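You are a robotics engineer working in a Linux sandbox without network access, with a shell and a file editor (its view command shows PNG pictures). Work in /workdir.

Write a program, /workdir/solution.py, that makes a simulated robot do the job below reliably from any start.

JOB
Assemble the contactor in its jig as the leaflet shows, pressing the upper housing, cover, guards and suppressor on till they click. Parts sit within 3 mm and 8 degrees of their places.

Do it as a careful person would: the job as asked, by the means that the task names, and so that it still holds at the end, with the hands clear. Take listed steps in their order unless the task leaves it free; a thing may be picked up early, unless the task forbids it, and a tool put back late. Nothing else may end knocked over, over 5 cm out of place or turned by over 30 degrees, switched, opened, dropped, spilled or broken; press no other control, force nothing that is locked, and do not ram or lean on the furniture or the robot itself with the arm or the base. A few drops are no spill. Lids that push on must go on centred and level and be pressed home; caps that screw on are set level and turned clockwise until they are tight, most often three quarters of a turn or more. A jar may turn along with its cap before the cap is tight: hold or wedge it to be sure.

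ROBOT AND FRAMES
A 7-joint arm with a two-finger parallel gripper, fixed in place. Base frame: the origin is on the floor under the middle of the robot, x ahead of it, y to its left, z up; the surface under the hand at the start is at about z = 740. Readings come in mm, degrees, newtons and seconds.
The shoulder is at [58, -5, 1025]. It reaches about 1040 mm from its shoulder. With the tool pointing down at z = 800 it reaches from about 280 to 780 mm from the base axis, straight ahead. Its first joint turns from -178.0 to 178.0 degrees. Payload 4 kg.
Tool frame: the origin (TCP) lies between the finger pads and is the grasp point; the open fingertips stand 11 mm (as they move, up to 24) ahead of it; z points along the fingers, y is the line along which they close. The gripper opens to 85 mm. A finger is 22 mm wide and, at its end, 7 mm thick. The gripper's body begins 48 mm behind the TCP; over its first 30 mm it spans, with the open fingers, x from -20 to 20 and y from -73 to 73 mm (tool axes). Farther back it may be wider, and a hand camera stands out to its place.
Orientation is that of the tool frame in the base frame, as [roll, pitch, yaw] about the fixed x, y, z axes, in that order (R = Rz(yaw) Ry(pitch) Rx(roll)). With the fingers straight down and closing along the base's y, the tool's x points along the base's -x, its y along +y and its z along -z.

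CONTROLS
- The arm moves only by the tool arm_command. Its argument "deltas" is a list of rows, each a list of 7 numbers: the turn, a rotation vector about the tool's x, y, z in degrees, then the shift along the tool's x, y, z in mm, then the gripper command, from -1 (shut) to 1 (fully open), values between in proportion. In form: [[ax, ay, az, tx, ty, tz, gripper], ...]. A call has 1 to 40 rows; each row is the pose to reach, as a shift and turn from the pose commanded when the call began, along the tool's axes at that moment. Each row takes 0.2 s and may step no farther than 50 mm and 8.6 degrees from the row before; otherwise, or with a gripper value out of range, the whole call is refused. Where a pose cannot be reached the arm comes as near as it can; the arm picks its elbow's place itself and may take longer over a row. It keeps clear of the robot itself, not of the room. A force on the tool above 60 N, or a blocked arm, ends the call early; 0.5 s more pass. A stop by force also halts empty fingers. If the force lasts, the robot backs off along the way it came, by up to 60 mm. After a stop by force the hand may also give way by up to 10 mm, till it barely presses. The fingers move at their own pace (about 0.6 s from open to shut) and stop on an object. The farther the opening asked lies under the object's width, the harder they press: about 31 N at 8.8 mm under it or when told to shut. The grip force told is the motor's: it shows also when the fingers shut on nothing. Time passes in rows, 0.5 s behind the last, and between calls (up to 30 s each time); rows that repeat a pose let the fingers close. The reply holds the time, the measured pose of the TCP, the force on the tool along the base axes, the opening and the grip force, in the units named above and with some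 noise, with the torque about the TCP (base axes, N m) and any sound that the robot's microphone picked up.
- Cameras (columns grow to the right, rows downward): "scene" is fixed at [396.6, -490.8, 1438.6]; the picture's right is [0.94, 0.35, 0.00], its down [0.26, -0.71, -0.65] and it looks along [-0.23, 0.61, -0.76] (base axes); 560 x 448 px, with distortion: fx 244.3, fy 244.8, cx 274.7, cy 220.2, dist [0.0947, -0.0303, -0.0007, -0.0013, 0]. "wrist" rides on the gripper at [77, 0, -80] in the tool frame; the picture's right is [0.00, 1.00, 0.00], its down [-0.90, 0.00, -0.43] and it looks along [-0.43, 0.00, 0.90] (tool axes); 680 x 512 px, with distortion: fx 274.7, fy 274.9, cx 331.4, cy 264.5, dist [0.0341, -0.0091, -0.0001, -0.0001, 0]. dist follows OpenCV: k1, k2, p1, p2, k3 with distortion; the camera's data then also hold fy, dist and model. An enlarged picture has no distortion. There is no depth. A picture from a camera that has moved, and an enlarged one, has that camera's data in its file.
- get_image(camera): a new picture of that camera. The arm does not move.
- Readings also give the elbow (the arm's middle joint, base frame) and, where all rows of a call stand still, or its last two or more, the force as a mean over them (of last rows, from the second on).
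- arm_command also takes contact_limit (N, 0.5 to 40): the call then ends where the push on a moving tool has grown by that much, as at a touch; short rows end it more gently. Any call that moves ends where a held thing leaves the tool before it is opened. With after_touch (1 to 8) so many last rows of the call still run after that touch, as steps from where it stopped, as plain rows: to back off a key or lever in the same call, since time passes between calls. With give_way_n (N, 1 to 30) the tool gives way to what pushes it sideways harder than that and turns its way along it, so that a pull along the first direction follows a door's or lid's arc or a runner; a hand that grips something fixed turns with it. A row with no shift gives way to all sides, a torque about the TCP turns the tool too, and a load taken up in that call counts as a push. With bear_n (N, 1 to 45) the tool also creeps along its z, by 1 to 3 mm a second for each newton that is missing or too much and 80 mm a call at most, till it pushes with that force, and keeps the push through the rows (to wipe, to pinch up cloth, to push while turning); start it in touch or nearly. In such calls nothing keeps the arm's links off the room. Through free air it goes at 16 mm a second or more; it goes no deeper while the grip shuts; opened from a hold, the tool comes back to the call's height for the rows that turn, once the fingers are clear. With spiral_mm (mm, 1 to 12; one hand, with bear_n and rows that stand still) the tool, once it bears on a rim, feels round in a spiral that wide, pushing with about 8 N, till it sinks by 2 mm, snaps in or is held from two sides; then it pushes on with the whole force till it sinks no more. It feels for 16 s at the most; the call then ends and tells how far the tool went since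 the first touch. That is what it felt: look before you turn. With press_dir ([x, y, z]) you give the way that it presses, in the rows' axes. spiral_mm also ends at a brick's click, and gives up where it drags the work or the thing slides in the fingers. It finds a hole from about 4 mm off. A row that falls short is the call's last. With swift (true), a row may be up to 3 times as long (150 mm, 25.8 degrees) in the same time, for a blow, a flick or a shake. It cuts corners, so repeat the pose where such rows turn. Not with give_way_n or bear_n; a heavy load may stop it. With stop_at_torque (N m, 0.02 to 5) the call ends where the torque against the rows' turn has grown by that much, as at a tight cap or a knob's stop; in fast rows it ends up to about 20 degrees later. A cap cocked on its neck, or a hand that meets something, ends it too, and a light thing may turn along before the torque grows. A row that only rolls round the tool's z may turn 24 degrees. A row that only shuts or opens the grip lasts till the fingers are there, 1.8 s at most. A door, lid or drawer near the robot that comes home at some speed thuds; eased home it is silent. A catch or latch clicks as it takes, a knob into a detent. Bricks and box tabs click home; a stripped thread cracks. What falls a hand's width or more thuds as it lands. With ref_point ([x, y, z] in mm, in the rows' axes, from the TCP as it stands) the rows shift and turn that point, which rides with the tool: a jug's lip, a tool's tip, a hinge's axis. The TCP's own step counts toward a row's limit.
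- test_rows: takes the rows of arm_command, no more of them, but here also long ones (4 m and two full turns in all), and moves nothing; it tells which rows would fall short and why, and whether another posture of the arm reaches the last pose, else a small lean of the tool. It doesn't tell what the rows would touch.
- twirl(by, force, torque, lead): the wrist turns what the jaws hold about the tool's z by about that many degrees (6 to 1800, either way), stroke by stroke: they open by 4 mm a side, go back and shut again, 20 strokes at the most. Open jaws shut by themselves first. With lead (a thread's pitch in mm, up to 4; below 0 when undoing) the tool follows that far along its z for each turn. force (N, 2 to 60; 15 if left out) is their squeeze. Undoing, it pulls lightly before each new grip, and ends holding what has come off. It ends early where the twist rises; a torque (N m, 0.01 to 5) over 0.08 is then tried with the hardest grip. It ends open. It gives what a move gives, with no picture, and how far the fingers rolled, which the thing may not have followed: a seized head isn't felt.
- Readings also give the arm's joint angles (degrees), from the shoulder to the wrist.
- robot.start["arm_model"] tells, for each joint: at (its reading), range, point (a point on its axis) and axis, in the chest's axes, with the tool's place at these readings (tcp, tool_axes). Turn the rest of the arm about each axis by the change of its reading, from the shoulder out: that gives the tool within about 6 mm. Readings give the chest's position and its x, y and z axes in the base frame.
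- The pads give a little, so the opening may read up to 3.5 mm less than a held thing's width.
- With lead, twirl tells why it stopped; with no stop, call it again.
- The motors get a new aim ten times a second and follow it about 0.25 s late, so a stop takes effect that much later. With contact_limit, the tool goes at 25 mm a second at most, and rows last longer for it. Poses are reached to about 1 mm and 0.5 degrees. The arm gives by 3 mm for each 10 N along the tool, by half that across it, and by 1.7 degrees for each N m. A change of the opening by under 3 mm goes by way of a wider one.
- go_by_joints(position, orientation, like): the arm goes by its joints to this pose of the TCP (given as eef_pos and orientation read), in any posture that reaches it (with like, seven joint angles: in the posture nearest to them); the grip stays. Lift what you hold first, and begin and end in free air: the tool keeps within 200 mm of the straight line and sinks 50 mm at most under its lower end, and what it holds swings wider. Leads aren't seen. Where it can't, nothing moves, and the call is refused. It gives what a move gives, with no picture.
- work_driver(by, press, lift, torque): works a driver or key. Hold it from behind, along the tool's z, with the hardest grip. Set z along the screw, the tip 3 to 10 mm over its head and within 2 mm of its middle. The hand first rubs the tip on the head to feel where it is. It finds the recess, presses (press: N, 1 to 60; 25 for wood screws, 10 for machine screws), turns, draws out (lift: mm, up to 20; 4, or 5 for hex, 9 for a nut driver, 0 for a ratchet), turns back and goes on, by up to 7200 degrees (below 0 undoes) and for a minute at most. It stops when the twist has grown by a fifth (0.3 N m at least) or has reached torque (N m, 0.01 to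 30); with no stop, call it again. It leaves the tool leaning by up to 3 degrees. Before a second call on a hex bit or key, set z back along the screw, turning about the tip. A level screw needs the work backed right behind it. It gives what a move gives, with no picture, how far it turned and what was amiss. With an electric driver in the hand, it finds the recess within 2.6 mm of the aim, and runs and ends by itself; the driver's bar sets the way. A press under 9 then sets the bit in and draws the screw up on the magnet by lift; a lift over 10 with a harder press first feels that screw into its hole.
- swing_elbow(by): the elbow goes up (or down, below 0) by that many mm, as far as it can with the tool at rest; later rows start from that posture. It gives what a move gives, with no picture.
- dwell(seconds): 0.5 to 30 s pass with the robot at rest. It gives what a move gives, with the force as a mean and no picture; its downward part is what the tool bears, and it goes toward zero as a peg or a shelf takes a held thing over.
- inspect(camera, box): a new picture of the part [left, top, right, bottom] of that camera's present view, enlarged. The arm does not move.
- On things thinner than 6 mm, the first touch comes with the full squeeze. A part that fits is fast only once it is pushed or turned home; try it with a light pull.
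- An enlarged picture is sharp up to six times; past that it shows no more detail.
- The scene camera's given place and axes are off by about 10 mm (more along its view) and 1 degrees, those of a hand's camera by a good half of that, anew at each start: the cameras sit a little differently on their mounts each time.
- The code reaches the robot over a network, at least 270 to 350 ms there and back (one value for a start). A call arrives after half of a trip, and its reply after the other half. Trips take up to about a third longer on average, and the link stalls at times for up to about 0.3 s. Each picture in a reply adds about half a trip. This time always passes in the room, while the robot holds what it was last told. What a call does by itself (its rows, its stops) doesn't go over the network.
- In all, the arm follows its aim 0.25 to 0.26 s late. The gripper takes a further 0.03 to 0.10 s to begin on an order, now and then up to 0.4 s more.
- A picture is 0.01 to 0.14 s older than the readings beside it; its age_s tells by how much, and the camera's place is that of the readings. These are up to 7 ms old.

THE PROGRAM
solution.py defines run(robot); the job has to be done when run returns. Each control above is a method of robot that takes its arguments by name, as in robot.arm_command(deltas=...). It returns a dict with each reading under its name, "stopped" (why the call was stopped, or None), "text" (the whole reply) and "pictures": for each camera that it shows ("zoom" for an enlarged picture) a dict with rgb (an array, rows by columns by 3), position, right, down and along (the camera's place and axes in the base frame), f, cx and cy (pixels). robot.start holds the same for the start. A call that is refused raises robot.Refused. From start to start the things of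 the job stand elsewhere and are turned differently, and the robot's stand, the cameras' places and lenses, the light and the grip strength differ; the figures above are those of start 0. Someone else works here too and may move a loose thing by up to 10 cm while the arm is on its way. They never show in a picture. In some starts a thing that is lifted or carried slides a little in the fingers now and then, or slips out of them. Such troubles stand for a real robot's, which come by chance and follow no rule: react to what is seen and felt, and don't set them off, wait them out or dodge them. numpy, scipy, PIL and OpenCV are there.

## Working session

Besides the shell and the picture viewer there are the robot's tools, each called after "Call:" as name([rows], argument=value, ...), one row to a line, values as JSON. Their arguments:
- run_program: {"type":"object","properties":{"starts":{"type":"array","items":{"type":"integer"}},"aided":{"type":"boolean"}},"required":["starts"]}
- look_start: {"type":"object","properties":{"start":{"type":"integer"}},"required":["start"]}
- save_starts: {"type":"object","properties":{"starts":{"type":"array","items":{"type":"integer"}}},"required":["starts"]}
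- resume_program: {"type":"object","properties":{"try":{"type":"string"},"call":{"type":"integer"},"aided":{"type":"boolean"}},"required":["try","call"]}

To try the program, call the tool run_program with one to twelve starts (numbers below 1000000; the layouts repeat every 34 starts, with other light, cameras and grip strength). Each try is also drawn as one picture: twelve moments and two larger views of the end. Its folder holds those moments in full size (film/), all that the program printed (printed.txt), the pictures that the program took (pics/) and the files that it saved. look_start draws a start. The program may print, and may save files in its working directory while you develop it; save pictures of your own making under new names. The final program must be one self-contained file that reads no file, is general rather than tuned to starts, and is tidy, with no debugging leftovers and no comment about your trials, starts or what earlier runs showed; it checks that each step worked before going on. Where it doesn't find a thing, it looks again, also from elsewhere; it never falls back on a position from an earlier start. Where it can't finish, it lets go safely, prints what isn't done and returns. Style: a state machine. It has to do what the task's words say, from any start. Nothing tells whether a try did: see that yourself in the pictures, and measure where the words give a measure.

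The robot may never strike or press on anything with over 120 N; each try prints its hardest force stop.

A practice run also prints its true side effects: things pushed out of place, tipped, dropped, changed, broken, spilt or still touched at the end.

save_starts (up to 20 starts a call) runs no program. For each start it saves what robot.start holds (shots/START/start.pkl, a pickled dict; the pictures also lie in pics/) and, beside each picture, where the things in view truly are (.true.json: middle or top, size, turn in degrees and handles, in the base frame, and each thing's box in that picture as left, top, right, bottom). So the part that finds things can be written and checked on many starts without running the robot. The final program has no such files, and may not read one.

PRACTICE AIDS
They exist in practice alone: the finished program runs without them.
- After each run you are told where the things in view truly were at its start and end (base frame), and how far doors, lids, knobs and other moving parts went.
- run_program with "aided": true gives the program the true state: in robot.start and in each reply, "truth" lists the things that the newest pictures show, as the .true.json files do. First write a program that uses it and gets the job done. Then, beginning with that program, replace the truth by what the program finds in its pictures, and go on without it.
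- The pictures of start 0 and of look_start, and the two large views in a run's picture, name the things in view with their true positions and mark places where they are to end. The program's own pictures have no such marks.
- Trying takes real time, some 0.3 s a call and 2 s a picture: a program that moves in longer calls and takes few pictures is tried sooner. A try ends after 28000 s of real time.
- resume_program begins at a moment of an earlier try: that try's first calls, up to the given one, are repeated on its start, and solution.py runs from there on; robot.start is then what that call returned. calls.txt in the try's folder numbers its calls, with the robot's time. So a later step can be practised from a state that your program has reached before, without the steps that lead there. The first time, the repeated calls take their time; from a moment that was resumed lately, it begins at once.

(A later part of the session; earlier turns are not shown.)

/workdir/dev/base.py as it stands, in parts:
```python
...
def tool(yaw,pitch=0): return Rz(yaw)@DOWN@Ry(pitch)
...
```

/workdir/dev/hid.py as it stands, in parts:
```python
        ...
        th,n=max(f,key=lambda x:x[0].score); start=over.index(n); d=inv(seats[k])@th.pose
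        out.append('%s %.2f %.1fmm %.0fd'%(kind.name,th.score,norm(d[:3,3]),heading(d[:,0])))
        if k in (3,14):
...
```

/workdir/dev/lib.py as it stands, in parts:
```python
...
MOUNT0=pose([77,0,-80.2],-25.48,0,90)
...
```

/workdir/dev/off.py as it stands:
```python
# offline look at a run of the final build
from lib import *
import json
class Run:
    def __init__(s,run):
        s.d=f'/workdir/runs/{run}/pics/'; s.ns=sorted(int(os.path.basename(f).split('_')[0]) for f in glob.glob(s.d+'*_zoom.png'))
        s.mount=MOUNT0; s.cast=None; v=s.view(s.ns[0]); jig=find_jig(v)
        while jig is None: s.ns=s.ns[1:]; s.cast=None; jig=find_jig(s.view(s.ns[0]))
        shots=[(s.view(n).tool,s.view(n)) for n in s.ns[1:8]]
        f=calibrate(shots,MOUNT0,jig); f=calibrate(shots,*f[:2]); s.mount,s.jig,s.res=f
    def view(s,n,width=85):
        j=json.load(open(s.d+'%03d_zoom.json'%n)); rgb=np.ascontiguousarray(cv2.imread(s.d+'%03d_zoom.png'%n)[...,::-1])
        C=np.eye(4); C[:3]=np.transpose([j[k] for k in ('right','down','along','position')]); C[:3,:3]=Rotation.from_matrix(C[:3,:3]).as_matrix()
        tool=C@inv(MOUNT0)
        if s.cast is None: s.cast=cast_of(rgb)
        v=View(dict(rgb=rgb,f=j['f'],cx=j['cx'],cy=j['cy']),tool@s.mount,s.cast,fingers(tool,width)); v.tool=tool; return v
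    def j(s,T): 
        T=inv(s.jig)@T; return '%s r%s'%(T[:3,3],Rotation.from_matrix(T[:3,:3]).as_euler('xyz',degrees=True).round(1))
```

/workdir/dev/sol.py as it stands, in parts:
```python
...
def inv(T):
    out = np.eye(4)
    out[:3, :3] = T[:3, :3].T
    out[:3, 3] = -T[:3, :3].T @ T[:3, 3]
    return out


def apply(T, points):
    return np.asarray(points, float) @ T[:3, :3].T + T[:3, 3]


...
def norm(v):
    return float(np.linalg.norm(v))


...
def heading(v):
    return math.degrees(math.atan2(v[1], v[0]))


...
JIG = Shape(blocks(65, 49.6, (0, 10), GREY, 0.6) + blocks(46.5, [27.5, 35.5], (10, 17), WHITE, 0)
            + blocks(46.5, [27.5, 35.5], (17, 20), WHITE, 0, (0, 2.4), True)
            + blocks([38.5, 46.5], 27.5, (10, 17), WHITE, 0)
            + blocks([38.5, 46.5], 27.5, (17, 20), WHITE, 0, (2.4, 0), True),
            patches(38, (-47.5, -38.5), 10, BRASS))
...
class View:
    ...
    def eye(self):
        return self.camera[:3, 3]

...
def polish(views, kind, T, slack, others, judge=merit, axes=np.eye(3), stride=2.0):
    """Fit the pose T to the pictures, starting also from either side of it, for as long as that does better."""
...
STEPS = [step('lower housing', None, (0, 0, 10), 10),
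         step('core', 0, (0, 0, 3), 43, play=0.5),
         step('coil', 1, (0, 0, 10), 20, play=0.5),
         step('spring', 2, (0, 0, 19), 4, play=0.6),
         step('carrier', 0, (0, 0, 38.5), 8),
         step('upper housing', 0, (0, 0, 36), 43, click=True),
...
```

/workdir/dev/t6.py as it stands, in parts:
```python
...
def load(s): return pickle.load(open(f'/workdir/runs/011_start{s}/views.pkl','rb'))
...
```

Call:
run_program(starts=[1029,1031,1039,1043,1047])

```text
start 1029: the program ran to its end; ended at 1135 s after 531 calls; force stops 0; side effects: none; picture: runs/046_start1029/film.png
truly, at the start (base frame, mm): lower housing middle [646.0, 303.0, 763.0], turned -27.0 degrees; magnet core middle [458.0, 113.0, 755.0], turned -18.0 degrees; copper coil middle [395.0, 186.0, 751.0], turned -9.0 degrees; return spring middle [571.0, 473.0, 747.0], turned 109.0 degrees; contact carrier middle [673.0, 455.0, 757.0], turned -60.0 degrees; brass terminal middle [692.0, 6.0, 748.0], turned 142.0 degrees; brass terminal middle [525.0, 192.0, 748.0], turned 95.0 degrees; brass terminal middle [385.0, 37.0, 748.0], turned -43.0 degrees; brass terminal middle [600.0, -85.0, 748.0], turned -168.0 degrees; brass terminal middle [614.0, 4.0, 748.0], turned 17.0 degrees; brass terminal middle [523.0, 22.0, 748.0], turned -38.0 degrees; contact bridge middle [543.0, -110.0, 751.0], turned -106.0 degrees; contact bridge middle [644.0, -236.0, 751.0], turned 138.0 degrees; contact bridge middle [703.0, 190.0, 751.0], turned 95.0 degrees; upper housing middle [481.0, 329.0, 758.0], turned 93.0 degrees; arc cover middle [765.0, -171.0, 755.0], turned 91.0 degrees
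truly, at the end (base frame, mm): lower housing middle [595.0, 123.0, 773.0], turned -90.0 degrees; brass terminal middle [580.0, 150.0, 819.0], turned 90.0 degrees; brass terminal middle [595.0, 150.0, 819.0], turned 90.0 degrees; brass terminal middle [610.0, 96.0, 819.0], turned -90.0 degrees; brass terminal middle [581.0, 96.0, 819.0], turned -90.0 degrees; brass terminal middle [610.0, 150.0, 819.0], turned 91.0 degrees; brass terminal middle [595.0, 96.0, 819.0], turned -89.0 degrees; upper housing middle [595.0, 123.0, 804.0], turned 90.0 degrees; arc cover middle [595.0, 123.0, 831.0], turned 90.0 degrees; finger guard middle [595.0, 158.0, 826.0], turned -90.0 degrees; finger guard middle [595.0, 88.0, 826.0], turned -89.0 degrees; surge suppressor middle [595.0, 123.0, 851.0], turned -90.0 degrees; leaflet middle [873.0, 101.0, 873.0], turned -88.0 degrees
The contactor is assembled.

start 1031: the program ran to its end; ended at 1407 s after 649 calls; force stops 0; side effects: none; picture: runs/046_start1031/film.png
truly, at the start (base frame, mm): lower housing middle [448.0, 334.0, 763.0], turned 169.0 degrees; magnet core middle [545.0, 298.0, 755.0], turned 58.0 degrees; copper coil middle [792.0, 218.0, 751.0], turned 127.0 degrees; return spring middle [611.0, 35.0, 747.0], turned 28.0 degrees; contact carrier middle [719.0, 283.0, 757.0], turned -24.0 degrees; brass terminal middle [794.0, -179.0, 748.0], turned 161.0 degrees; brass terminal middle [479.0, 70.0, 748.0], turned 25.0 degrees; brass terminal middle [650.0, 354.0, 748.0], turned -30.0 degrees; brass terminal middle [672.0, 82.0, 748.0], turned -16.0 degrees; brass terminal middle [399.0, 65.0, 748.0], turned -6.0 degrees; brass terminal middle [597.0, -177.0, 748.0], turned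 88.0 degrees; contact bridge middle [524.0, 144.0, 751.0], turned -107.0 degrees; contact bridge middle [756.0, -11.0, 751.0], turned -79.0 degrees; contact bridge middle [788.0, -76.0, 751.0], turned -9.0 degrees; upper housing middle [602.0, 422.0, 758.0], turned 10.0 degrees; arc cover middle [528.0, 217.0, 755.0], turned -65.0 degrees
truly, at the end (base frame, mm): lower housing middle [645.0, 174.0, 773.0], turned 90.0 degrees; brass terminal middle [660.0, 146.0, 819.0], turned -90.0 degrees; brass terminal middle [630.0, 201.0, 819.0], turned 90.0 degrees; brass terminal middle [631.0, 146.0, 819.0], turned -90.0 degrees; brass terminal middle [645.0, 147.0, 819.0], turned -90.0 degrees; brass terminal middle [660.0, 200.0, 819.0], turned 90.0 degrees; brass terminal middle [645.0, 201.0, 819.0], turned 90.0 degrees; upper housing middle [645.0, 174.0, 804.0], turned 90.0 degrees; arc cover middle [645.0, 174.0, 831.0], turned -90.0 degrees; finger guard middle [645.0, 209.0, 826.0], turned 90.0 degrees; finger guard middle [645.0, 138.0, 826.0], turned 90.0 degrees; surge suppressor middle [645.0, 174.0, 851.0], turned 90.0 degrees; leaflet middle [932.0, 173.0, 873.0], turned -90.0 degrees
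The contactor is assembled.

start 1039: the program ran to its end; ended at 1278 s after 578 calls; force stops 0; side effects: none; picture: runs/046_start1039/film.png
truly, at the start (base frame, mm): lower housing middle [406.0, 55.0, 763.0], turned 89.0 degrees; magnet core middle [477.0, 207.0, 755.0], turned -112.0 degrees; copper coil middle [538.0, 89.0, 751.0], turned 144.0 degrees; return spring middle [576.0, 325.0, 747.0], turned 100.0 degrees; contact carrier middle [791.0, 259.0, 757.0], turned 41.0 degrees; brass terminal middle [635.0, -203.0, 748.0], turned 109.0 degrees; brass terminal middle [600.0, 88.0, 748.0], turned 23.0 degrees; brass terminal middle [703.0, -150.0, 748.0], turned 11.0 degrees; brass terminal middle [742.0, -239.0, 748.0], turned -177.0 degrees; brass terminal middle [294.0, -191.0, 748.0], turned 51.0 degrees; brass terminal middle [335.0, -152.0, 748.0], turned 120.0 degrees; contact bridge middle [727.0, -292.0, 751.0], turned 76.0 degrees; contact bridge middle [674.0, 21.0, 751.0], turned -98.0 degrees; contact bridge middle [542.0, -150.0, 751.0], turned 172.0 degrees; upper housing middle [638.0, 155.0, 758.0], turned 167.0 degrees; arc cover middle [494.0, -35.0, 755.0], turned 152.0 degrees
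truly, at the end (base frame, mm): lower housing middle [595.0, -27.0, 773.0], turned 90.0 degrees; brass terminal middle [581.0, 0.0, 819.0], turned 90.0 degrees; brass terminal middle [611.0, 0.0, 819.0], turned 89.0 degrees; brass terminal middle [580.0, -53.0, 819.0], turned -91.0 degrees; brass terminal middle [610.0, -54.0, 819.0], turned -90.0 degrees; brass terminal middle [596.0, 1.0, 819.0], turned 90.0 degrees; brass terminal middle [595.0, -53.0, 819.0], turned -91.0 degrees; upper housing middle [595.0, -27.0, 804.0], turned 90.0 degrees; arc cover middle [595.0, -27.0, 831.0], turned 90.0 degrees; finger guard middle [595.0, -62.0, 826.0], turned 89.0 degrees; finger guard middle [596.0, 9.0, 826.0], turned -90.0 degrees; surge suppressor middle [595.0, -27.0, 851.0], turned -90.0 degrees; leaflet middle [882.0, -27.0, 873.0], turned -90.0 degrees
The contactor is assembled.

start 1043: the program ran to its end; ended at 1292 s after 623 calls; force stops 0; side effects: none; picture: runs/046_start1043/film.png
truly, at the start (base frame, mm): lower housing middle [402.0, 234.0, 763.0], turned 11.0 degrees; magnet core middle [486.0, 431.0, 755.0], turned -39.0 degrees; copper coil middle [312.0, 283.0, 751.0], turned -115.0 degrees; return spring middle [694.0, 36.0, 747.0], turned 115.0 degrees; contact carrier middle [728.0, 395.0, 757.0], turned -146.0 degrees; brass terminal middle [702.0, -192.0, 748.0], turned -83.0 degrees; brass terminal middle [739.0, -33.0, 748.0], turned 36.0 degrees; brass terminal middle [485.0, 195.0, 748.0], turned 3.0 degrees; brass terminal middle [510.0, 81.0, 748.0], turned -12.0 degrees; brass terminal middle [608.0, -198.0, 748.0], turned 8.0 degrees; contact bridge middle [690.0, -91.0, 751.0], turned -79.0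 degrees; contact bridge middle [675.0, -38.0, 751.0], turned -56.0 degrees; contact bridge middle [585.0, 264.0, 751.0], turned 25.0 degrees; upper housing middle [683.0, 286.0, 758.0], turned 89.0 degrees; arc cover middle [602.0, -53.0, 755.0], turned -118.0 degrees; finger guard middle [423.0, 142.0, 749.0], turned 0.0 degrees
truly, at the end (base frame, mm): lower housing middle [595.0, 123.0, 773.0], turned -90.0 degrees; brass terminal middle [596.0, 97.0, 819.0], turned -90.0 degrees; brass terminal middle [595.0, 151.0, 819.0], turned 90.0 degrees; brass terminal middle [611.0, 96.0, 819.0], turned -90.0 degrees; brass terminal middle [611.0, 150.0, 819.0], turned 90.0 degrees; brass terminal middle [580.0, 151.0, 819.0], turned 90.0 degrees; brass terminal middle [581.0, 97.0, 819.0], turned -90.0 degrees; upper housing middle [595.0, 123.0, 804.0], turned 90.0 degrees; arc cover middle [595.0, 123.0, 831.0], turned -90.0 degrees; finger guard middle [595.0, 88.0, 826.0], turned 90.0 degrees; finger guard middle [595.0, 159.0, 826.0], turned 90.0 degrees; surge suppressor middle [595.0, 123.0, 851.0], turned -90.0 degrees; leaflet middle [882.0, 123.0, 873.0], turned -90.0 degrees
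The contactor is assembled.

start 1047: the program ran to its end; ended at 1156 s after 531 calls; force stops 0; side effects: none; picture: runs/046_start1047/film.png
truly, at the start (base frame, mm): lower housing middle [606.0, 236.0, 763.0], turned 67.0 degrees; magnet core middle [641.0, 380.0, 755.0], turned -160.0 degrees; copper coil middle [558.0, 346.0, 751.0], turned -166.0 degrees; return spring middle [547.0, -18.0, 747.0], turned -133.0 degrees; contact carrier middle [770.0, 333.0, 757.0], turned -94.0 degrees; brass terminal middle [802.0, 115.0, 748.0], turned -103.0 degrees; brass terminal middle [607.0, -327.0, 748.0], turned 157.0 degrees; brass terminal middle [800.0, -275.0, 748.0], turned -32.0 degrees; brass terminal middle [522.0, 242.0, 748.0], turned 43.0 degrees; brass terminal middle [681.0, -76.0, 748.0], turned 54.0 degrees; brass terminal middle [734.0, -247.0, 748.0], turned -177.0 degrees; contact bridge middle [387.0, -168.0, 751.0], turned -91.0 degrees; contact bridge middle [733.0, -28.0, 751.0], turned 30.0 degrees; contact bridge middle [795.0, -53.0, 751.0], turned 35.0 degrees; upper housing middle [730.0, 134.0, 758.0], turned -119.0 degrees; arc cover middle [640.0, -171.0, 755.0], turned 109.0 degrees
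truly, at the end (base frame, mm): lower housing middle [645.0, 23.0, 773.0], turned 90.0 degrees; brass terminal middle [645.0, -4.0, 819.0], turned -90.0 degrees; brass terminal middle [646.0, 50.0, 819.0], turned 90.0 degrees; brass terminal middle [660.0, -4.0, 819.0], turned -91.0 degrees; brass terminal middle [661.0, 50.0, 819.0], turned 90.0 degrees; brass terminal middle [630.0, 50.0, 819.0], turned 90.0 degrees; brass terminal middle [630.0, -4.0, 819.0], turned -90.0 degrees; upper housing middle [645.0, 23.0, 804.0], turned -90.0 degrees; arc cover middle [645.0, 23.0, 831.0], turned 90.0 degrees; finger guard middle [645.0, 58.0, 826.0], turned 90.0 degrees; finger guard middle [645.0, -12.0, 826.0], turned 90.0 degrees; surge suppressor middle [645.0, 23.0, 851.0], turned 90.0 degrees; leaflet middle [932.0, 23.0, 873.0], turned -90.0 degrees
The contactor is assembled.
```

```bash
cd /workdir/dev && export OMP_NUM_THREADS=1 OPENBLAS_NUM_THREADS=1 && python hid.py 046_start1029 046_start1031 046_start1039 046_start1043 046_start1047; grep -n -i "guard" ../solution.py | head -30; cmp ../solution.py final_045.py && echo same
```

```text
046_start1029 long dwells [] [] views over jig 39
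    core 0.65 0.4mm -0d; coil 0.76 0.3mm 0d; spring 0.75 0.9mm -0d; carrier 0.77 0.6mm 0d; bridge 0.69 0.8mm 1d; bridge 0.72 1.4mm -0d; bridge 0.81 1.2mm 1d
046_start1031 long dwells [] [] views over jig 40
    core 0.66 0.4mm -0d; coil 0.81 0.5mm -1d; spring 0.77 0.3mm 0d; carrier 0.79 1.2mm -0d; bridge 0.72 1.3mm -0d; bridge 0.74 1.1mm -0d; bridge 0.84 1.4mm -0d
046_start1039 long dwells [('425', 1.8, 'arm_command')] [] views over jig 38
    core 0.72 0.5mm -1d; coil 0.80 0.9mm -1d; spring 0.79 0.1mm -0d; carrier 0.85 0.8mm -1d; bridge 0.68 0.2mm 2d; bridge 0.72 0.4mm -0d; bridge 0.75 0.3mm -0d
046_start1043 long dwells [('267', 1.9, 'arm_command'), ('444', 1.9, 'arm_command')] [] views over jig 38
    core 0.68 0.9mm -1d; coil 0.79 0.8mm -0d; spring 0.76 0.9mm 0d; carrier 0.79 0.6mm 0d; bridge 0.70 1.1mm 0d; bridge 0.72 0.9mm -0d; bridge 0.88 0.9mm -0d
046_start1047 long dwells [] [] views over jig 38
    core 0.65 1.1mm -0d; coil 0.78 1.4mm -0d; spring 0.77 1.4mm 0d; carrier 0.80 0.7mm 0d; bridge 0.76 0.2mm -0d; bridge 0.77 0.4mm -0d; bridge 0.00 0.0mm 0d
269:GUARD = Shape(blocks(9.5, [23, 27], (0, 15), GREEN, 0.6) + blocks(9.5, [6.3, 8.7], (2, 15), GREEN)
320:    Kind('guard', GUARD, GREEN), Kind('suppressor', SUPPRESSOR, BLUE))}
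852:         *(step('guard', 5, (35.5 * side, 0, 30), 11, click=True, berth=2 * side) for side in (1, -1)),
856:SURVEY_ORDER = ('guard', 'suppressor', 'carrier', 'terminal', 'bridge', 'coil', 'upper housing', 'lower housing',
1499:        guard = {'contact_limit': limit} if limit else {}
1500:        return self.go(between(self.tool, goal, 2 if limit else 12) + [goal] * 2, give_way_n=30, **guard)
same
```

View /workdir/runs/046_start1031/film.png

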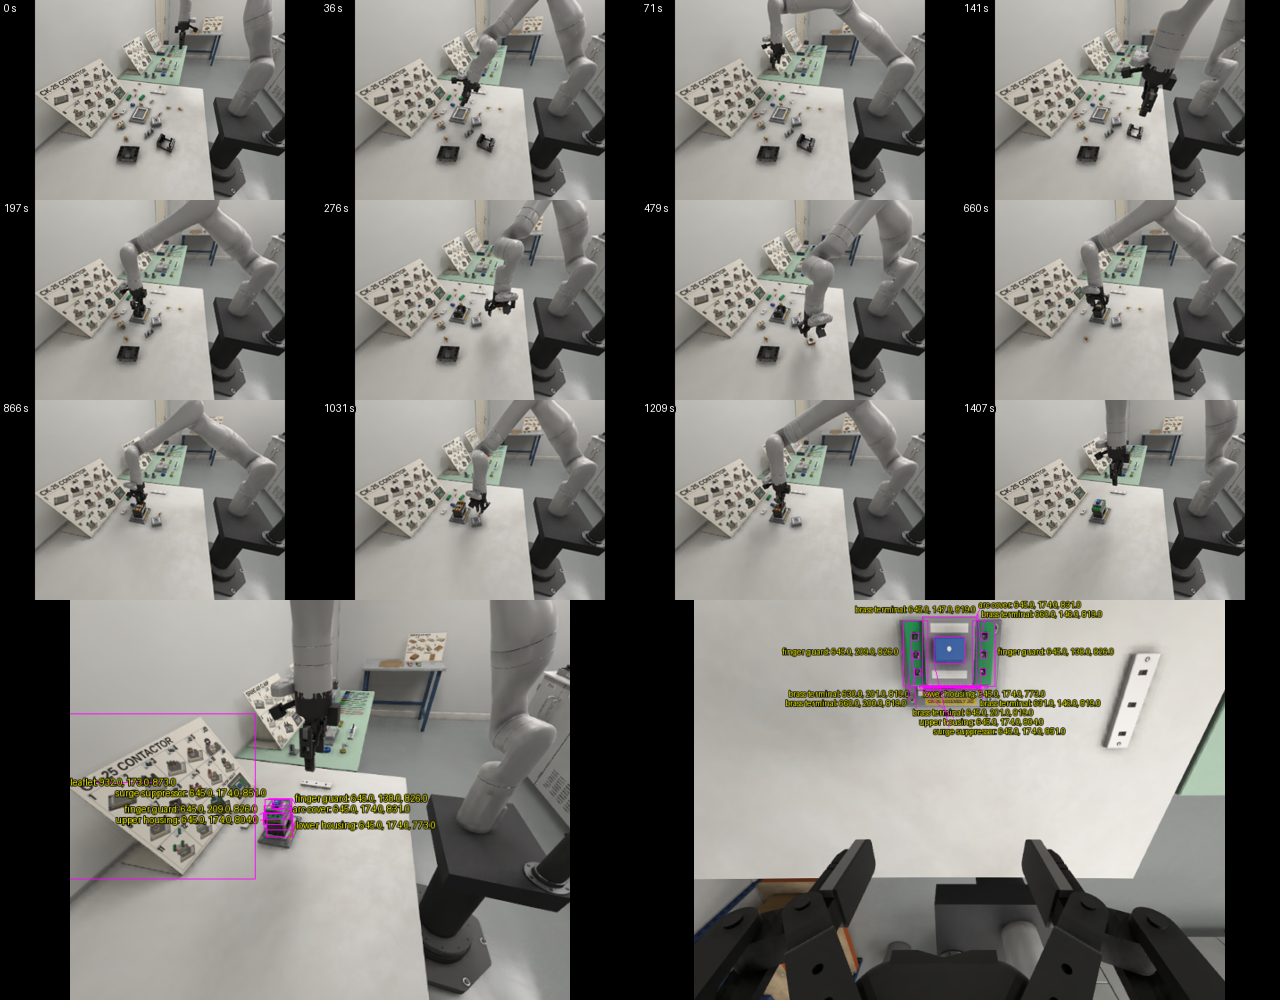

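```bash
cd /workdir/dev && export OMP_NUM_THREADS=1 OPENBLAS_NUM_THREADS=1 && cat > chk47.py <<'E'
from off import *
r=Run('046_start1047')
seats=[]
for s in STEPS: seats.append((r.jig if s.host is None else seats[s.host])@s.seat)
over=[]
for n in r.ns[18:]:
    j=json.load(open(r.d+'%03d_zoom.json'%n)); C=np.eye(4); C[:3]=np.transpose([j[k] for k in ('right','down','along','position')]); tool=C@inv(MOUNT0)
    p=apply(inv(r.jig),tool[:3,3])
    if abs(p[0])<62 and abs(p[1])<45 and p[2]<215: over.append(n)
ims=[]
for n in over[26:32]:
    v=r.view(n); out=[]
    for k in (12,13,14):
        fixed=[(JIG,r.jig)]+[(STEPS[i].kind.shape,seats[i]) for i in range(k)]
        th=polish([v],STEPS[k].kind,seats[k],(4,4,0.3,0.5,0.5,10),fixed,grade,stride=1); d=inv(seats[k])@th.pose
        out.append('%.2f %.1fmm %.0fd'%(th.score,norm(d[:3,3]),heading(d[:,0])))
    print(n,out)
    im=(255*(v.rgb[...,::-1]/255.)**0.7).astype(np.uint8); im=cv2.resize(im,(480,362),interpolation=cv2.INTER_AREA)
    cv2.putText(im,str(n),(5,20),0,0.7,(0,255,255),2); ims.append(im)
cv2.imwrite('/workdir/pics/chk47.png',np.vstack([np.hstack(ims[:3]),np.hstack(ims[3:])]))
E
python chk47.py; for r in 046_start1031 046_start1043 046_start1039 045_start1024 045_start1053 046_start1029; do echo $r; awk '{print $4}' ../runs/$r/calls.txt | sort | uniq -c | tr '\n' ' '; echo; done; head -5 ../runs/046_start1031/calls.txt; ls ../runs/046_start1031 ; cat mont.py
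```

```text
452 ['0.40 3.1mm 0d', '0.36 1.1mm 4d', '0.74 0.4mm -1d']
464 ['0.40 3.5mm 0d', '0.68 0.5mm -0d', '0.76 0.4mm 1d']
475 ['0.44 0.8mm -2d', '0.79 0.2mm -0d', '0.00 0.0mm 0d']
488 ['0.76 0.2mm -0d', '0.77 0.4mm -0d', '0.00 0.0mm 0d']
499 ['0.15 1.4mm 1d', '0.28 1.2mm 1d', '0.36 0.5mm -0d']
510 ['0.11 2.1mm -3d', '0.14 1.8mm 1d', '0.32 2.8mm 1d']
046_start1031
    397 arm_command     135 dwell       1 go_by_joints     116 inspect 
046_start1043
    379 arm_command     132 dwell       1 go_by_joints     111 inspect 
046_start1039
    369 arm_command     114 dwell       1 go_by_joints      94 inspect 
045_start1024
    369 arm_command     115 dwell       1 go_by_joints      94 inspect 
045_start1053
    366 arm_command     112 dwell       2 go_by_joints      93 inspect 
046_start1029
    333 arm_command     108 dwell       1 go_by_joints      89 inspect 
1 7.6 s go_by_joints
2 8.7 s arm_command
3 10.0 s dwell
4 10.4 s inspect
5 13.8 s arm_command
calls.txt
film
film.png
pics
printed.txt
solution.py
import cv2,glob,sys,numpy as np
def mont(ims,cols=3,flip=False,scale=1.0,labels=None):
    H=max(i.shape[0] for i in ims); W=max(i.shape[1] for i in ims)
    out=np.zeros((H*((len(ims)+cols-1)//cols),W*cols,3),np.uint8)
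    for k,i in enumerate(ims):
        if flip: i=i[::-1,::-1]
        i=np.ascontiguousarray(i)
        if labels: cv2.putText(i,labels[k],(5,22),0,0.7,(0,0,255),2)
        out[k//cols*H:k//cols*H+i.shape[0],k%cols*W:k%cols*W+i.shape[1]]=i
    if scale!=1: out=cv2.resize(out,None,fx=scale,fy=scale,interpolation=cv2.INTER_AREA)
    return out
if __name__=='__main__':
    import argparse
    ap=argparse.ArgumentParser(); ap.add_argument('out'); ap.add_argument('files',nargs='+'); ap.add_argument('-c',type=int,default=3); ap.add_argument('-f',action='store_true'); ap.add_argument('-s',type=float,default=1); ap.add_argument('-g',type=float,default=1)
    a=ap.parse_args()
    ims=[cv2.imread(f) for f in a.files]
    if a.g!=1: ims=[(255*(i/255.)**a.g).astype(np.uint8) for i in ims]
    cv2.imwrite(a.out,mont(ims,a.c,a.f,a.s,[f.split('/')[-1][:-4] for f in a.files]))
```

View /workdir/pics/chk47.png

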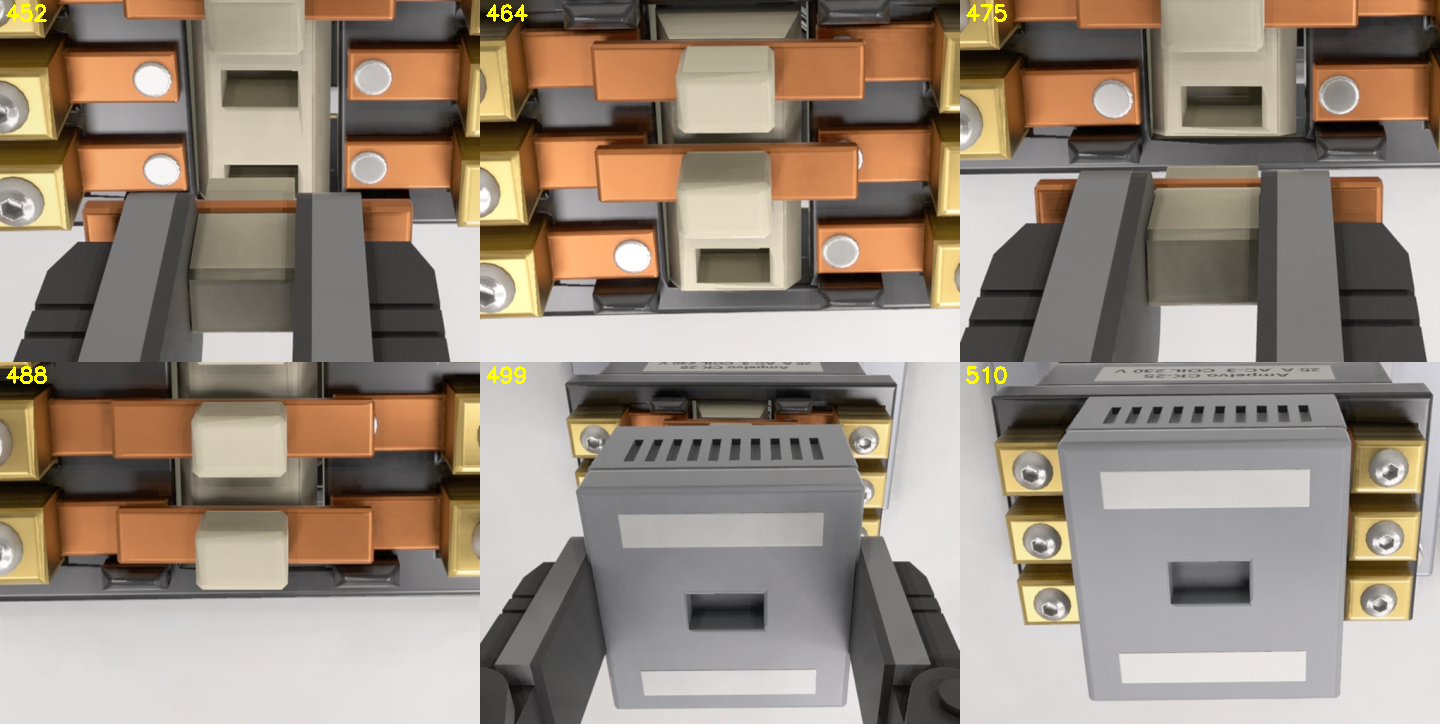

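```bash
cd /workdir && sed -n 1440,2025p solution.py
```

```text
                    and self.obstacles.clearance(tool, hand_boxes(grasp.width, grasp.width + 20), 1.3) >= 1.3
                    and (stage or self._direct(goal))):
                return goal
        return None


# ---------------------------------------------------------------- the arm and its camera

SIDEWAYS_GIVE = 0.15        # mm for each newton


class Arm:
    """Moves the tool through poses in the base frame and keeps the last readings."""

    def __init__(self, robot):
        self.robot, self.opening, self.clicked = robot, robot.start['gripper_width'], False
        self.catches = 0        # how many were heard to take, less those heard to let go
        self._note(robot.start)

    def _note(self, reply):
        self.tool = pose(reply['eef_pos'], *reply['orientation'])
        self.width = reply['gripper_width']
        self.force = np.array(reply.get('mean force', reply['wrist_force']))
        self.stopped = reply.get('stopped')
        heard = ' '.join(line for line in reply.get('text', '').splitlines() if line.startswith('heard'))
        clicks = heard.count('snap') + heard.count('click')
        self.clicked = self.clicked or clicks > 0
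        self.catches += clicks - heard.count('pop')

    def rest(self, seconds=0.5):
        self._note(self.robot.dwell(seconds=seconds))

    def go(self, poses, **options):
        """Pass through the poses; False if the arm was stopped on the way or fell short."""
        while poses:
            steps = [inv(self.tool) @ T for T in poses[:40]]
            rows = [[*turn_between(np.eye(4), T), *T[:3, 3], min(self.opening / 42.5 - 1, 1)] for T in steps]
            rows = list(itertools.takewhile(lambda row: norm(row[:3]) < 150, rows))
            self._note(self.robot.arm_command(deltas=np.round(rows, 3).tolist(), **options))
            last, poses = poses[len(rows) - 1], poses[len(rows):]
            if self.stopped or (not options and (norm(last[:3, 3] - self.tool[:3, 3]) > 9
                                                 or norm(turn_between(last, self.tool)) > 3)):
                return False
            if poses:
                poses = between(self.tool, poses[0], 48, 8.3) + poses[1:]
        return True

    def go_by_joints(self, T):
        """Go to a pose in the usual posture, with the elbow up."""
        like = [heading(wrist_of(T)), 25, 0, 90, 0, 65, twist_of(T)]
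        angles = Rotation.from_matrix(T[:3, :3]).as_euler('xyz', degrees=True)
        self._note(self.robot.go_by_joints(position=T[:3, 3].tolist(), orientation=angles.tolist(), like=like))

    def grip(self, opening):
        self.opening = opening
        self.go([self.tool])

    def glide(self, goal, limit=None):
        """Go straight and steadily to a pose; with a limit, False if a push of that much stopped the tool."""
        guard = {'contact_limit': limit} if limit else {}
        return self.go(between(self.tool, goal, 2 if limit else 12) + [goal] * 2, give_way_n=30, **guard)

    def settle(self, goal, within=0.4):
        """Go to a pose nearby, and correct until the tool stands over it as closely as it can."""
        for attempt in range(7):
            off = (inv(goal) @ self.tool)[:3, 3]
            square = norm(turn_between(goal, self.tool)) < 0.7
            if square and norm(off[:2]) < within + 0.05 * attempt and abs(off[2]) < 1.5:
                break
            if not self.glide(shifted(goal, goal[:3, :2] @ off[:2] * (0.3 if norm(off[:2]) < 1.5 else 0))):
                return False
        return True

    def bear(self, force, rows=5, shift=(0, 0, 0), **options):
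        """Push straight down with a force, and keep pushing along a level shift."""
        way = between(self.tool, shifted(self.tool, shift), 2) if any(shift) else []
        self.go([self.tool] * rows + way, bear_n=force, press_dir=(-self.tool[2, :3]).tolist(), **options)

    def relax(self):
        """Ease off until the tool only just rests on what it touches."""
        for _ in range(3):
            if self.force[2] > 5:
                self.bear(2, 8)
            elif norm(self.force[:2]) > 4:
                self.glide(shifted(self.tool, np.r_[SIDEWAYS_GIVE * self.force[:2], 0]))


class Eye:
    """The hand camera."""

    def __init__(self, robot, arm):
        self.robot, self.arm, self.lens = robot, arm, robot.start['pictures']['wrist']
        camera = np.eye(4)
        camera[:3] = np.transpose([self.lens[key] for key in ('right', 'down', 'along', 'position')])
        self.mount, self.cast = inv(arm.tool) @ camera, None

    def vantage(self, point, distance, yaw, pitch, aside):
        """The tool pose from which the camera sees a point so far off, and aside degrees above its middle."""
        T = tool_pose((0, 0, 0), yaw, pitch)
        return shifted(T, point - apply(T @ self.mount @ pose(rx=aside), (0, 0, distance)))

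    def picture(self, box):
        """An enlarged picture of a part of the camera's view."""
        self.arm.rest()
        picture = self.robot.inspect(camera='wrist', box=[int(v) for v in box])['pictures']['zoom']
        if self.cast is None:
            table = np.percentile(picture['rgb'].reshape(-1, 3), 75, axis=0)
            self.cast = table / table[1]
        return View(picture, self.arm.tool @ self.mount, self.cast, fingers(self.arm.tool, self.arm.width))

    def overview(self):
        """A wide picture of the table, by whose white the colours of later pictures are judged."""
        self.cast = None
        return self.picture((60, 60, 620, 380))

    def look(self, points):
        """An enlarged picture that just holds the points."""
        seen = apply(inv(self.arm.tool @ self.mount), points)
        uv = seen[:, :2] / np.maximum(seen[:, 2:], 20) * self.lens['f'] + (self.lens['cx'], self.lens['cy'])
        size = np.array(self.lens['rgb'].shape[1::-1])
        low, high = np.clip(uv.min(0), 0, size), np.clip(uv.max(0), 0, size)
        half = size / 2 * np.clip(((high - low) / size).max(), 1 / 6, 1)
        middle = np.clip((low + high) / 2, half, size - half)
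        return self.picture([*middle - half, *middle + half])


def around(shape, T, margin=0.0):
    """The corners of a box that holds a body, with a level margin."""
    corners = apply(T, list(itertools.product(*shape.bounds.T)))
    return np.concatenate([corners + (x, y, 0) for x in (-margin, margin) for y in (-margin, margin)])


# ---------------------------------------------------------------- the state machine

State = enum.Enum('State', 'FIND_JIG CALIBRATE SURVEY CHOOSE MEASURE STUDY SEEK DRAG PICK PUT_DOWN AIM INSERT '
                           'WITHDRAW PRESS RELEASE CHECK RELATCH RECOVER FINISH GIVE_UP DONE')


class Stopped(Exception):
    """The arm did not get where it was sent, or the part left the hand on the way."""


class Exhausted(Exception):
    """A step has been tried as often as makes sense."""


BEARINGS = (0, 40, -40, -75, -20, 20, 75)       # in which the jig is looked for
# Views of the jig for calibration: distance, yaw, pitch and the angle off the picture's middle.
CALIBRATION = ((230, 0, 0, 25), (230, -80, 0, 5), (230, -150, 0, 5), (330, -90, 20, 0), (230, 0, 25, 0),
               (230, 80, 0, 5), (230, 150, 0, 5))
IN_HAND = (3, 0.3, 3, 0.6, 10, 0.6)     # how far a held part may have slid, in the tool's axes
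UNMOVED = (0.6, 0.3, 0.05, 0.6, 3, 0.6)
HOVER_HEIGHT = 60           # of the fingertips above the table, where a part is measured before it is taken
# The most tries of each sort for one step.
MOST = {'look for the jig': 21, 'look': 40, 'search': 12, 'plan': 14, 'pick': 12, 'insertion': 8, 'stop': 12}


class Job:
    """Each state is a method that does its work and returns the state that follows."""

    def __init__(self, robot):
        self.arm = Arm(robot)
        self.eye = Eye(robot, self.arm)
        self.jig = self.bench = self.planner = self.thing = self.plan = None
        self.held = None        # the held part's pose in the tool's frame
        self.last_place = None  # where the part was last known to be
        self.spot = None        # the next place to study, and how far round it
        self.tries = collections.Counter()
        self.tried = []         # grasps of the present step that failed, or were to right a fallen part
        self.surveys = 0
        self.reason = ''

    def run(self):
        state = State.FIND_JIG
        while state is not State.DONE:
            state = self.advance(state)

    def advance(self, state):
        try:
            return getattr(self, state.name.lower())()
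        except (Stopped, self.arm.robot.Refused):
            return State.DONE if state in (State.FINISH, State.GIVE_UP) else State.RECOVER
        except Exhausted as error:
            self.reason = str(error)
            return State.GIVE_UP

    def count(self, sort):
        """Count one more try of a sort for the present step, and tell how many there have been."""
        self.tries[sort] += 1
        if self.tries[sort] > MOST[sort]:
            raise Exhausted(f'no success after {MOST[sort]} tries ({sort})')
        return self.tries[sort]

    def travel(self, goal, opening=None):
        """Carry the hand, and what it holds, over everything to a pose."""
        arm, bench = self.arm, self.bench
        if self.held is None:
            arm.opening = arm.opening if opening is None else opening
            boxes = hand_boxes(min(arm.opening, arm.width), max(arm.opening, arm.width))
        else:
            corners = around(self.thing.kind.shape, self.held)
            corners[:, 1] = np.abs(corners[:, 1])
            boxes = np.r_[hand_boxes(arm.width, arm.width), [[corners.min(0) * (1, 0, 1), corners.max(0)]]]
        way = route(arm.tool, goal, Obstacles(bench.bodies(), bench.level), boxes,
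                    *((bench.level + HOVER_HEIGHT - 2, 35) if self.held is None else (bench.floor(), 20)))
        if not arm.go(way) or (self.held is not None and not self.holds()):
            raise Stopped

    def vantage(self, place, distance, yaw, pitch, aside):
        """The free pose within reach that is nearest to the given one for looking at a place."""
        obstacles = Obstacles(self.bench.bodies(), self.bench.level)
        azimuth = heading(place - SHOULDER)
        changes = itertools.product((1, 1.25, 1.6), (0, 0.5, 1), range(-40, 61, 5))
        for farther, turn, slant in sorted(changes, key=lambda c: 80 * c[0] + 20 * c[1] + abs(c[2])):
            T = self.eye.vantage(place, farther * distance, yaw + turn * wrap(azimuth - yaw), pitch + slant, aside)
            if reachable(T, 15) and obstacles.clearance(T, hand_boxes(0, WIDEST), 15) >= 15:
                return T
        raise Stopped

    def overlook(self, place, distance):
        """A picture of the table round a place, from as nearly above it as the arm reaches."""
        self.travel(self.vantage(place, distance, heading(self.bench.jig[:, 1]), 9.5, 16), WIDEST)
        return self.eye.picture((161, 57, 501, 313))

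    def find_jig(self):
        """Look for the jig, at each try in another direction."""
        bearing = BEARINGS[(self.count('look for the jig') - 1) % len(BEARINGS)]
        self.arm.go_by_joints(pose(rz=bearing) @ tool_pose((560, 0, 1080), 0, 20))
        self.arm.grip(WIDEST)
        self.jig = find_jig(self.eye.overview())
        if self.jig is None:
            return State.FIND_JIG
        self.bench = Bench(self.jig)
        return State.CALIBRATE

    def calibrate(self):
        arm, eye, shots = self.arm, self.eye, []
        azimuth, jig = heading(self.jig[:3, 3] - SHOULDER), self.jig
        for distance, yaw, pitch, aside in CALIBRATION:
            self.travel(eye.vantage(jig[:3, 3] + 10 * UP, distance, azimuth + yaw, pitch, aside))
            view = eye.look(around(JIG, jig, 12))
            shots.append((arm.tool, view))
        found = calibrate(shots, eye.mount, jig)
        found = found and calibrate(shots, *found[:2])
        if not found or found[2] > 0.8:
            return State.FIND_JIG
        eye.mount, self.bench = found[0], Bench(found[1])
        self.tries.clear()
        self.travel(tool_pose(np.r_[apply(found[1], (0, -70, 0))[:2], 1080], azimuth, 20))
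        self.bench.find_leaflet(eye.overview())
        return State.SURVEY

    def survey(self):
        """Look over the whole work area; each time from other places."""
        bench, shift = self.bench, (self.surveys % 3) * np.array([-45, -35, 0])
        places = [apply(bench.jig, shift + (x * way, y, 0)) for y, way in ((160, 1), (-35, -1), (-230, 1))
                  for x in (-250, 0, 250)]
        views = [self.overlook(place, 330) for place in places]
        self.surveys += 1
        bench.measure_leaflet(views[:3])
        bench.find_racks(views)
        bench.sighted = []
        bench.read(views)
        self.last_place = bench.jig[:3, 3]
        return State.CHOOSE

    def choose(self):
        """Decide which part to take next, or where to look for one that is missing."""
        bench = self.bench
        if self.arm.catches < bench.catches() and self.tries['relatch'] < 3:
            return State.RELATCH
        if len(bench.seated) == len(STEPS):
            return State.FINISH
        kind, self.planner = bench.step.kind, Planner(bench, self.tried)
        things = bench.loose(kind)
        if len(things) < bench.needed(kind):
            return self.search()
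        things = [thing for thing in things if bench.on_assembly(thing)] or things
        upright = [thing for thing in things if thing.upright and things[-1].score > LIKELY]
        plans = [(self.planner.plan(thing, only_direct=True), thing) for thing in upright]
        self.plan, self.thing = min((pair for pair in plans if pair[0]), key=lambda pair: pair[0].cost,
                                    default=(None, things[-1]))
        if self.thing.score > LIKELY:
            self.last_place = self.thing.middle
        # One picture can mislead about the turns of a spring, and about a part that has fallen.
        return State.MEASURE if self.plan and not (kind.shape.see_through or self.tries['pick']) else self.look_again()

    def look_again(self):
        self.spot = self.thing.middle, 0.4 * self.thing.kind.shape.radius + 10
        return State.STUDY

    def search(self):
        """Widen the search for a missing part: round its last place, on things there, on the assembly, everywhere."""
        bench, (lap, stage) = self.bench, divmod(self.count('search') - 1, 4)
        place = np.r_[self.last_place[:2], bench.level + 18] if stage == 1 else np.r_[bench.jig[:2, 3], bench.top() + 4]
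        self.thing, self.spot = None, (place, 25 if lap % 2 else 50)
        return (State.SEEK, State.STUDY, State.STUDY, State.SURVEY)[stage]

    def seek(self):
        """Look round the place where a part was last known to be."""
        view = self.overlook(np.r_[self.last_place[:2], self.bench.level], 380)
        self.bench.doubt(view)
        self.bench.read([view])
        return State.CHOOSE

    def hover(self):
        """Where the hand waits before it comes straight at the part."""
        tool = self.thing.pose @ self.plan.grasp.tool
        tip = apply(tool, (0, 0, fingertip(self.plan.opening)))[2]
        top = around(*self.thing.body)[:, 2].max()
        return backed(tool, min(max(self.bench.level + HOVER_HEIGHT - tip, top + 22 - tip) / -tool[2, 2], 70))

    def measure(self):
        """From just above the part, see that it still lies as it did, and exactly where."""
        bench, thing = self.bench, self.thing
        self.count('look')
        self.travel(self.hover(), self.plan.opening)
        view = self.eye.look(around(*thing.body, 10))
        bench.forget(thing)
        turned = [twisted(thing.pose, np.radians([0, 0, 0, 0, 0, a]), thing.middle) for a in (-8, 0, 8)]
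        self.thing = match([view], thing.kind, turned, 7, bench.known())
        upturned = match([view], thing.kind, [self.thing.pose @ thing.kind.flip], 4, bench.known())
        bench.add([self.thing])
        if self.thing.score < FAINT:
            return self.search()
        sure = self.thing.score > max(CLEAR, upturned.score)
        self.plan = sure and self.planner.plan(self.thing, self.plan, only_direct=True)
        return State.PICK if self.plan else self.look_again()

    def study(self):
        """Look at a place from three sides, and work out what lies there and how."""
        bench, (place, within), kind, views = self.bench, self.spot, self.bench.step.kind, []
        self.count('look')
        room = place + (kind.shape.radius + within) * np.r_[np.eye(3), -np.eye(3)] * (1, 1, 0.5)
        for turn, aside in ((0, 25), (-80, 5), (80, 5)):
            self.travel(self.vantage(place, 200, heading(place - SHOULDER) + turn, 0, aside), WIDEST)
            views.append(self.eye.look(room))
        bench.forget(self.thing)
        found = (self.arm.clicked or not bench.step.click) and bench.see_seated(views, bench.seat())
        if found:
            return self.next_step(found)
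        found = bench.identify(views, place, within)
        if found.score < LIKELY:
            return State.CHOOSE
        found.score = max(found.score, CLEAR + 0.01)
        bench.sighted = [thing for thing in bench.sighted if not thing.overlaps(found)]
        bench.add([found])
        if found.kind is not kind:
            return State.CHOOSE
        self.thing, self.plan = found, self.planner.plan(found)
        if self.count('plan') % 2 and not self.plan:
            self.plan = self.planner.extraction(found)
        return State.PICK if self.plan else State.DRAG

    def drag(self):
        """Draw a part that the fingers cannot get round into the open, with their tips on top of it."""
        arm, dragging = self.arm, self.planner.dragging(self.thing)
        if dragging:
            tool, shift = dragging
            self.travel(backed(tool, STANDOFF), 0)
            if arm.glide(backed(tool, 14), 4) and not arm.glide(backed(tool, -8), 2):
                arm.bear(4, 3, shift, give_way_n=6)
            arm.glide(backed(arm.tool, 25))
        return self.look_again()

    def pick(self):
        arm, thing, grasp = self.arm, self.thing, self.plan.grasp
        self.count('pick')
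        tool, hover = thing.pose @ grasp.tool, self.hover()
        above = min(around(thing.kind.shape, inv(grasp.tool))[:, 2].min() - fingertip(self.plan.opening) - 3, -5)
        twins = [twin @ grasp.tool for twin in thing.kind.twins]
        self.travel(hover, self.plan.opening)
        if arm.glide(backed(tool, -above), 4) and arm.settle(backed(tool, -above), 0.7) and arm.glide(tool, 4):
            before = arm.tool
            arm.grip(0)
            if self.holds() and -4 < arm.width - grasp.width < 1.5:
                self.held = gripped(inv(before) @ thing.pose, inv(grasp.tool))
                self.bench.forget(thing)
                self.tries['search'] = 0
                self.tried += twins if thing.kind.rest_of(thing.pose)[0] else []
                if not arm.glide(shifted(arm.tool, 20 * UP)):
                    raise Stopped
                return State.AIM if self.plan.final else State.PUT_DOWN
            arm.grip(self.plan.opening)
        self.tried += twins
        arm.glide(hover)
        return self.look_again()

    def holds(self):
        return abs(self.arm.width - self.plan.grasp.width) < min(5, self.plan.grasp.width / 2)

    def see_held(self, view):
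        """Measure how the part lies in the hand; tell whether it shows there, and whether it has slid."""
        kind, tool = self.thing.kind, self.arm.tool
        expected = tool @ self.held
        T = fit([view], kind.shape, expected, UNMOVED, tool[:3, :3], reach=2)
        unmoved = Thing(kind, T, grade([view], kind.shape, T))
        moved = polish([view], kind, expected, IN_HAND, [], grade, tool[:3, :3])
        found = moved if moved.score > unmoved.score + 0.05 else unmoved
        self.held = inv(tool) @ found.pose
        return found.score > LIKELY, found is moved

    def set_aside(self):
        self.plan = self.planner.setting_aside(self.plan, self.thing, self.held)
        return State.PUT_DOWN

    def put_down(self):
        """Lower the part on to the table until it touches, and let go."""
        arm, tool = self.arm, self.plan.goal @ inv(self.held)
        self.travel(shifted(tool, 20 * UP))
        if arm.glide(shifted(tool, 8 * UP), 2):
            arm.glide(shifted(tool, -4 * UP), 2)
        arm.relax()
        self.thing.pose, self.held = arm.tool @ self.held, None
        arm.grip(min(self.plan.grasp.width + 20, WIDEST))
        arm.glide(backed(arm.tool, 35))
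        self.bench.add([self.thing])
        self.last_place = self.thing.middle
        return self.look_again()

    def seat(self):
        """Where the part in hand goes, turned as planned."""
        return self.bench.seat() @ inv(self.planner.seats[0]) @ self.plan.goal

    def over_seat(self, height):
        """The tool's pose with the held part so high above its seat."""
        return shifted(self.seat() @ inv(self.held), height * UP)

    def height(self):
        """How far the held part is above its seat."""
        return (self.arm.tool @ self.held)[2, 3] - self.bench.seat()[2, 3]

    def aim(self):
        """Hold the part over the assembly and measure both in one picture."""
        arm, bench, shape = self.arm, self.bench, self.thing.kind.shape
        self.travel(self.over_seat(bench.top() + 10 - bench.seat()[2, 3]))
        view = self.eye.look(np.r_[around(shape, arm.tool @ self.held, 4), around(shape, bench.seat(), 6)])
        seen, has_slid = self.see_held(view)
        bench.measure_host(view, [(shape, arm.tool @ self.held)])
        plan = self.planner.amended(self.plan, self.held) if has_slid else self.plan
        if not plan or (not seen and self.tries['pick'] < 3):
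            return self.set_aside()
        self.plan = plan
        return State.INSERT

    def home(self):
        return self.height() < self.plan.gap + 1.6

    def insert(self):
        """Lower the part into its seat, and feel for the seat if it stops on a rim."""
        arm, step, berth = self.arm, self.bench.step, self.bench.berth(self.bench.step)
        self.count('insertion')
        arm.clicked = False
        arm.settle(shifted(self.over_seat(self.height()), berth), 0.8)
        if arm.glide(shifted(self.over_seat(step.entry + 2.5), berth), 4):
            arm.settle(self.over_seat(step.entry + 2))
            arm.glide(shifted(arm.tool, ((self.plan.gap or -1.5) - self.height()) * UP), 5)
        if not self.home() and not self.plan.gap:
            arm.bear(10, 8)
        if not self.home() and not (step.click and self.height() < 3.5):
            arm.bear(8, 2, spiral_mm=2.5)
        if step.click and self.height() < 3.5:
            return State.PRESS
        return State.RELEASE if self.home() else State.WITHDRAW

    def withdraw(self):
        """Lift a part that did not go in, and aim again; every other time, take it afresh."""
        arm = self.arm
        arm.relax()
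        if not arm.glide(shifted(arm.tool, (self.bench.top() + 8 - (arm.tool @ self.held)[2, 3]) * UP)):
            raise Stopped
        return State.AIM if self.tries['insertion'] % 2 else self.set_aside()

    def press(self):
        """Press harder and harder until the part clicks; if none is heard, try it with a light pull."""
        arm, berth = self.arm, self.bench.berth(self.bench.step)
        for force, inward in ((10, 0), (10, 1), (20, 0), (32, 0)):
            if not arm.clicked:
                arm.bear(force, shift=-inward * berth)
        if not arm.clicked:
            arm.relax()
            pressed = arm.tool
            arm.glide(shifted(pressed, 4 * UP))
            if arm.force[2] > -2:
                return State.WITHDRAW
            arm.glide(pressed, 8)
        return State.RELEASE

    def let_go(self, width, top):
        """Open the fingers, and draw them out to above a height; what clings to them is set back and shaken off."""
        arm, start = self.arm, self.arm.tool
        clear = top + 12 - apply(start, (0, 0, fingertip(width)))[2]
        for wider, limit in ((0, 2.5), (-2.5, 2.5), (4, 2.5), (2, 2.5), (10, 2.5), (8, 2.5), (0, 15)):
            arm.grip(width + RELEASE + wider)
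            arm.rest()
            arm.relax()
            if all(arm.glide(shifted(arm.tool, rise * UP), limit) and arm.force[2] > -1.2 for rise in (5, clear - 5)):
                return
            arm.glide(start, 10)
        raise Stopped

    def release(self):
        self.arm.relax()
        self.thing.pose, self.held = self.arm.tool @ self.held, None
        self.let_go(self.plan.grasp.width, max(self.bench.top(), around(*self.thing.body)[:, 2].max()))
        return State.CHECK

    def check(self):
        """See that the part sits in its seat, if need be from several sides."""
        arm, bench, kind = self.arm, self.bench, self.thing.kind
        seat, yaw = self.seat(), yaw_of(arm.tool)
        arm.opening = WIDEST
        arm.go(between(arm.tool, shifted(arm.tool, 25 * UP)))
        for turn in (0, 90, -90):
            if turn:
                self.travel(self.vantage(apply(seat, kind.shape.middle), 170, yaw + turn, 0, 0))
            found = bench.see_seated([self.eye.look(around(kind.shape, seat, 6))], seat)
            if found:
                return self.next_step(found)
        self.last_place = self.thing.middle
        return self.look_again()

    def next_step(self, seated):
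        self.bench.seated.append(seated)
        self.tries.clear()
        self.tried.clear()
        self.arm.clicked = False
        return State.CHOOSE

    def relatch(self):
        """A catch has let go: take hold of each part that has one, the last part first, and press it home again."""
        arm, bench = self.arm, self.bench
        self.tries['relatch'] += 1
        for step, thing in reversed(list(zip(STEPS, bench.seated))):
            if step.click and arm.catches < bench.catches():
                width, tip = 2 * thing.kind.shape.bounds[1, 1], thing.middle + 2 * bench.berth(step) + 4 * UP
                tools = [tool_pose(tip + fingertip(width) * UP, heading(thing.pose[:, 0]) + turn) for turn in (0, 180)]
                tool = min(tools, key=lambda T: abs(twist_of(T)))
                self.travel(backed(tool, bench.top() + 10 - tip[2]), width + 12)
                if arm.glide(tool, 4) and arm.settle(tool):
                    arm.grip(0)
                    arm.bear(10)
                    arm.relax()
                self.let_go(width, bench.top())
        arm.clicked = False
        return State.CHOOSE

    def recover(self):
        """After a stop on the way: see whether the part is still held, get clear and start afresh."""
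        arm = self.arm
        self.count('stop')
        arm.rest(1)
        if self.held is not None and not self.holds():
            self.last_place, self.held = apply(arm.tool, (0, 0, 20)), None
            return self.search()
        high = shifted(arm.tool, max(0, TABLE + 240 - arm.tool[2, 3]) * UP)
        arm.go(list(itertools.takewhile(reachable, between(arm.tool, high, 20))))
        arm.go_by_joints(pose(rz=heading(arm.tool[:, 3])) @ tool_pose((520, 0, TABLE + 290), 0))
        if self.held is not None:
            return State.AIM if self.plan.final else State.PUT_DOWN
        return State.CHOOSE if self.surveys else State.FIND_JIG

    def park(self):
        jig = self.bench.jig
        self.travel(tool_pose(np.r_[apply(jig, (0, -120, 0))[:2], 1020], heading(jig[:, 1])))

    def finish(self):
        fast = self.arm.catches >= self.bench.catches()
        print('The contactor is assembled.' if fast else 'All parts are in place, but a catch was not heard to take.')
        self.park()
        return State.DONE

    def give_up(self):
        """Tell what is not done, set down what the hand holds and get out of the way."""
        left = collections.Counter(step.kind.name for step in STEPS[len(self.bench.seated) if self.bench else 0:])
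        print(f'Stopped: {self.reason}. Not put in:', ', '.join(f'{n} x {name}' for name, n in left.items()))
        if self.held is not None:
            self.set_aside()
            self.put_down()
        if self.bench:
            self.park()
        return State.DONE


def run(robot):
    Job(robot).run()
```

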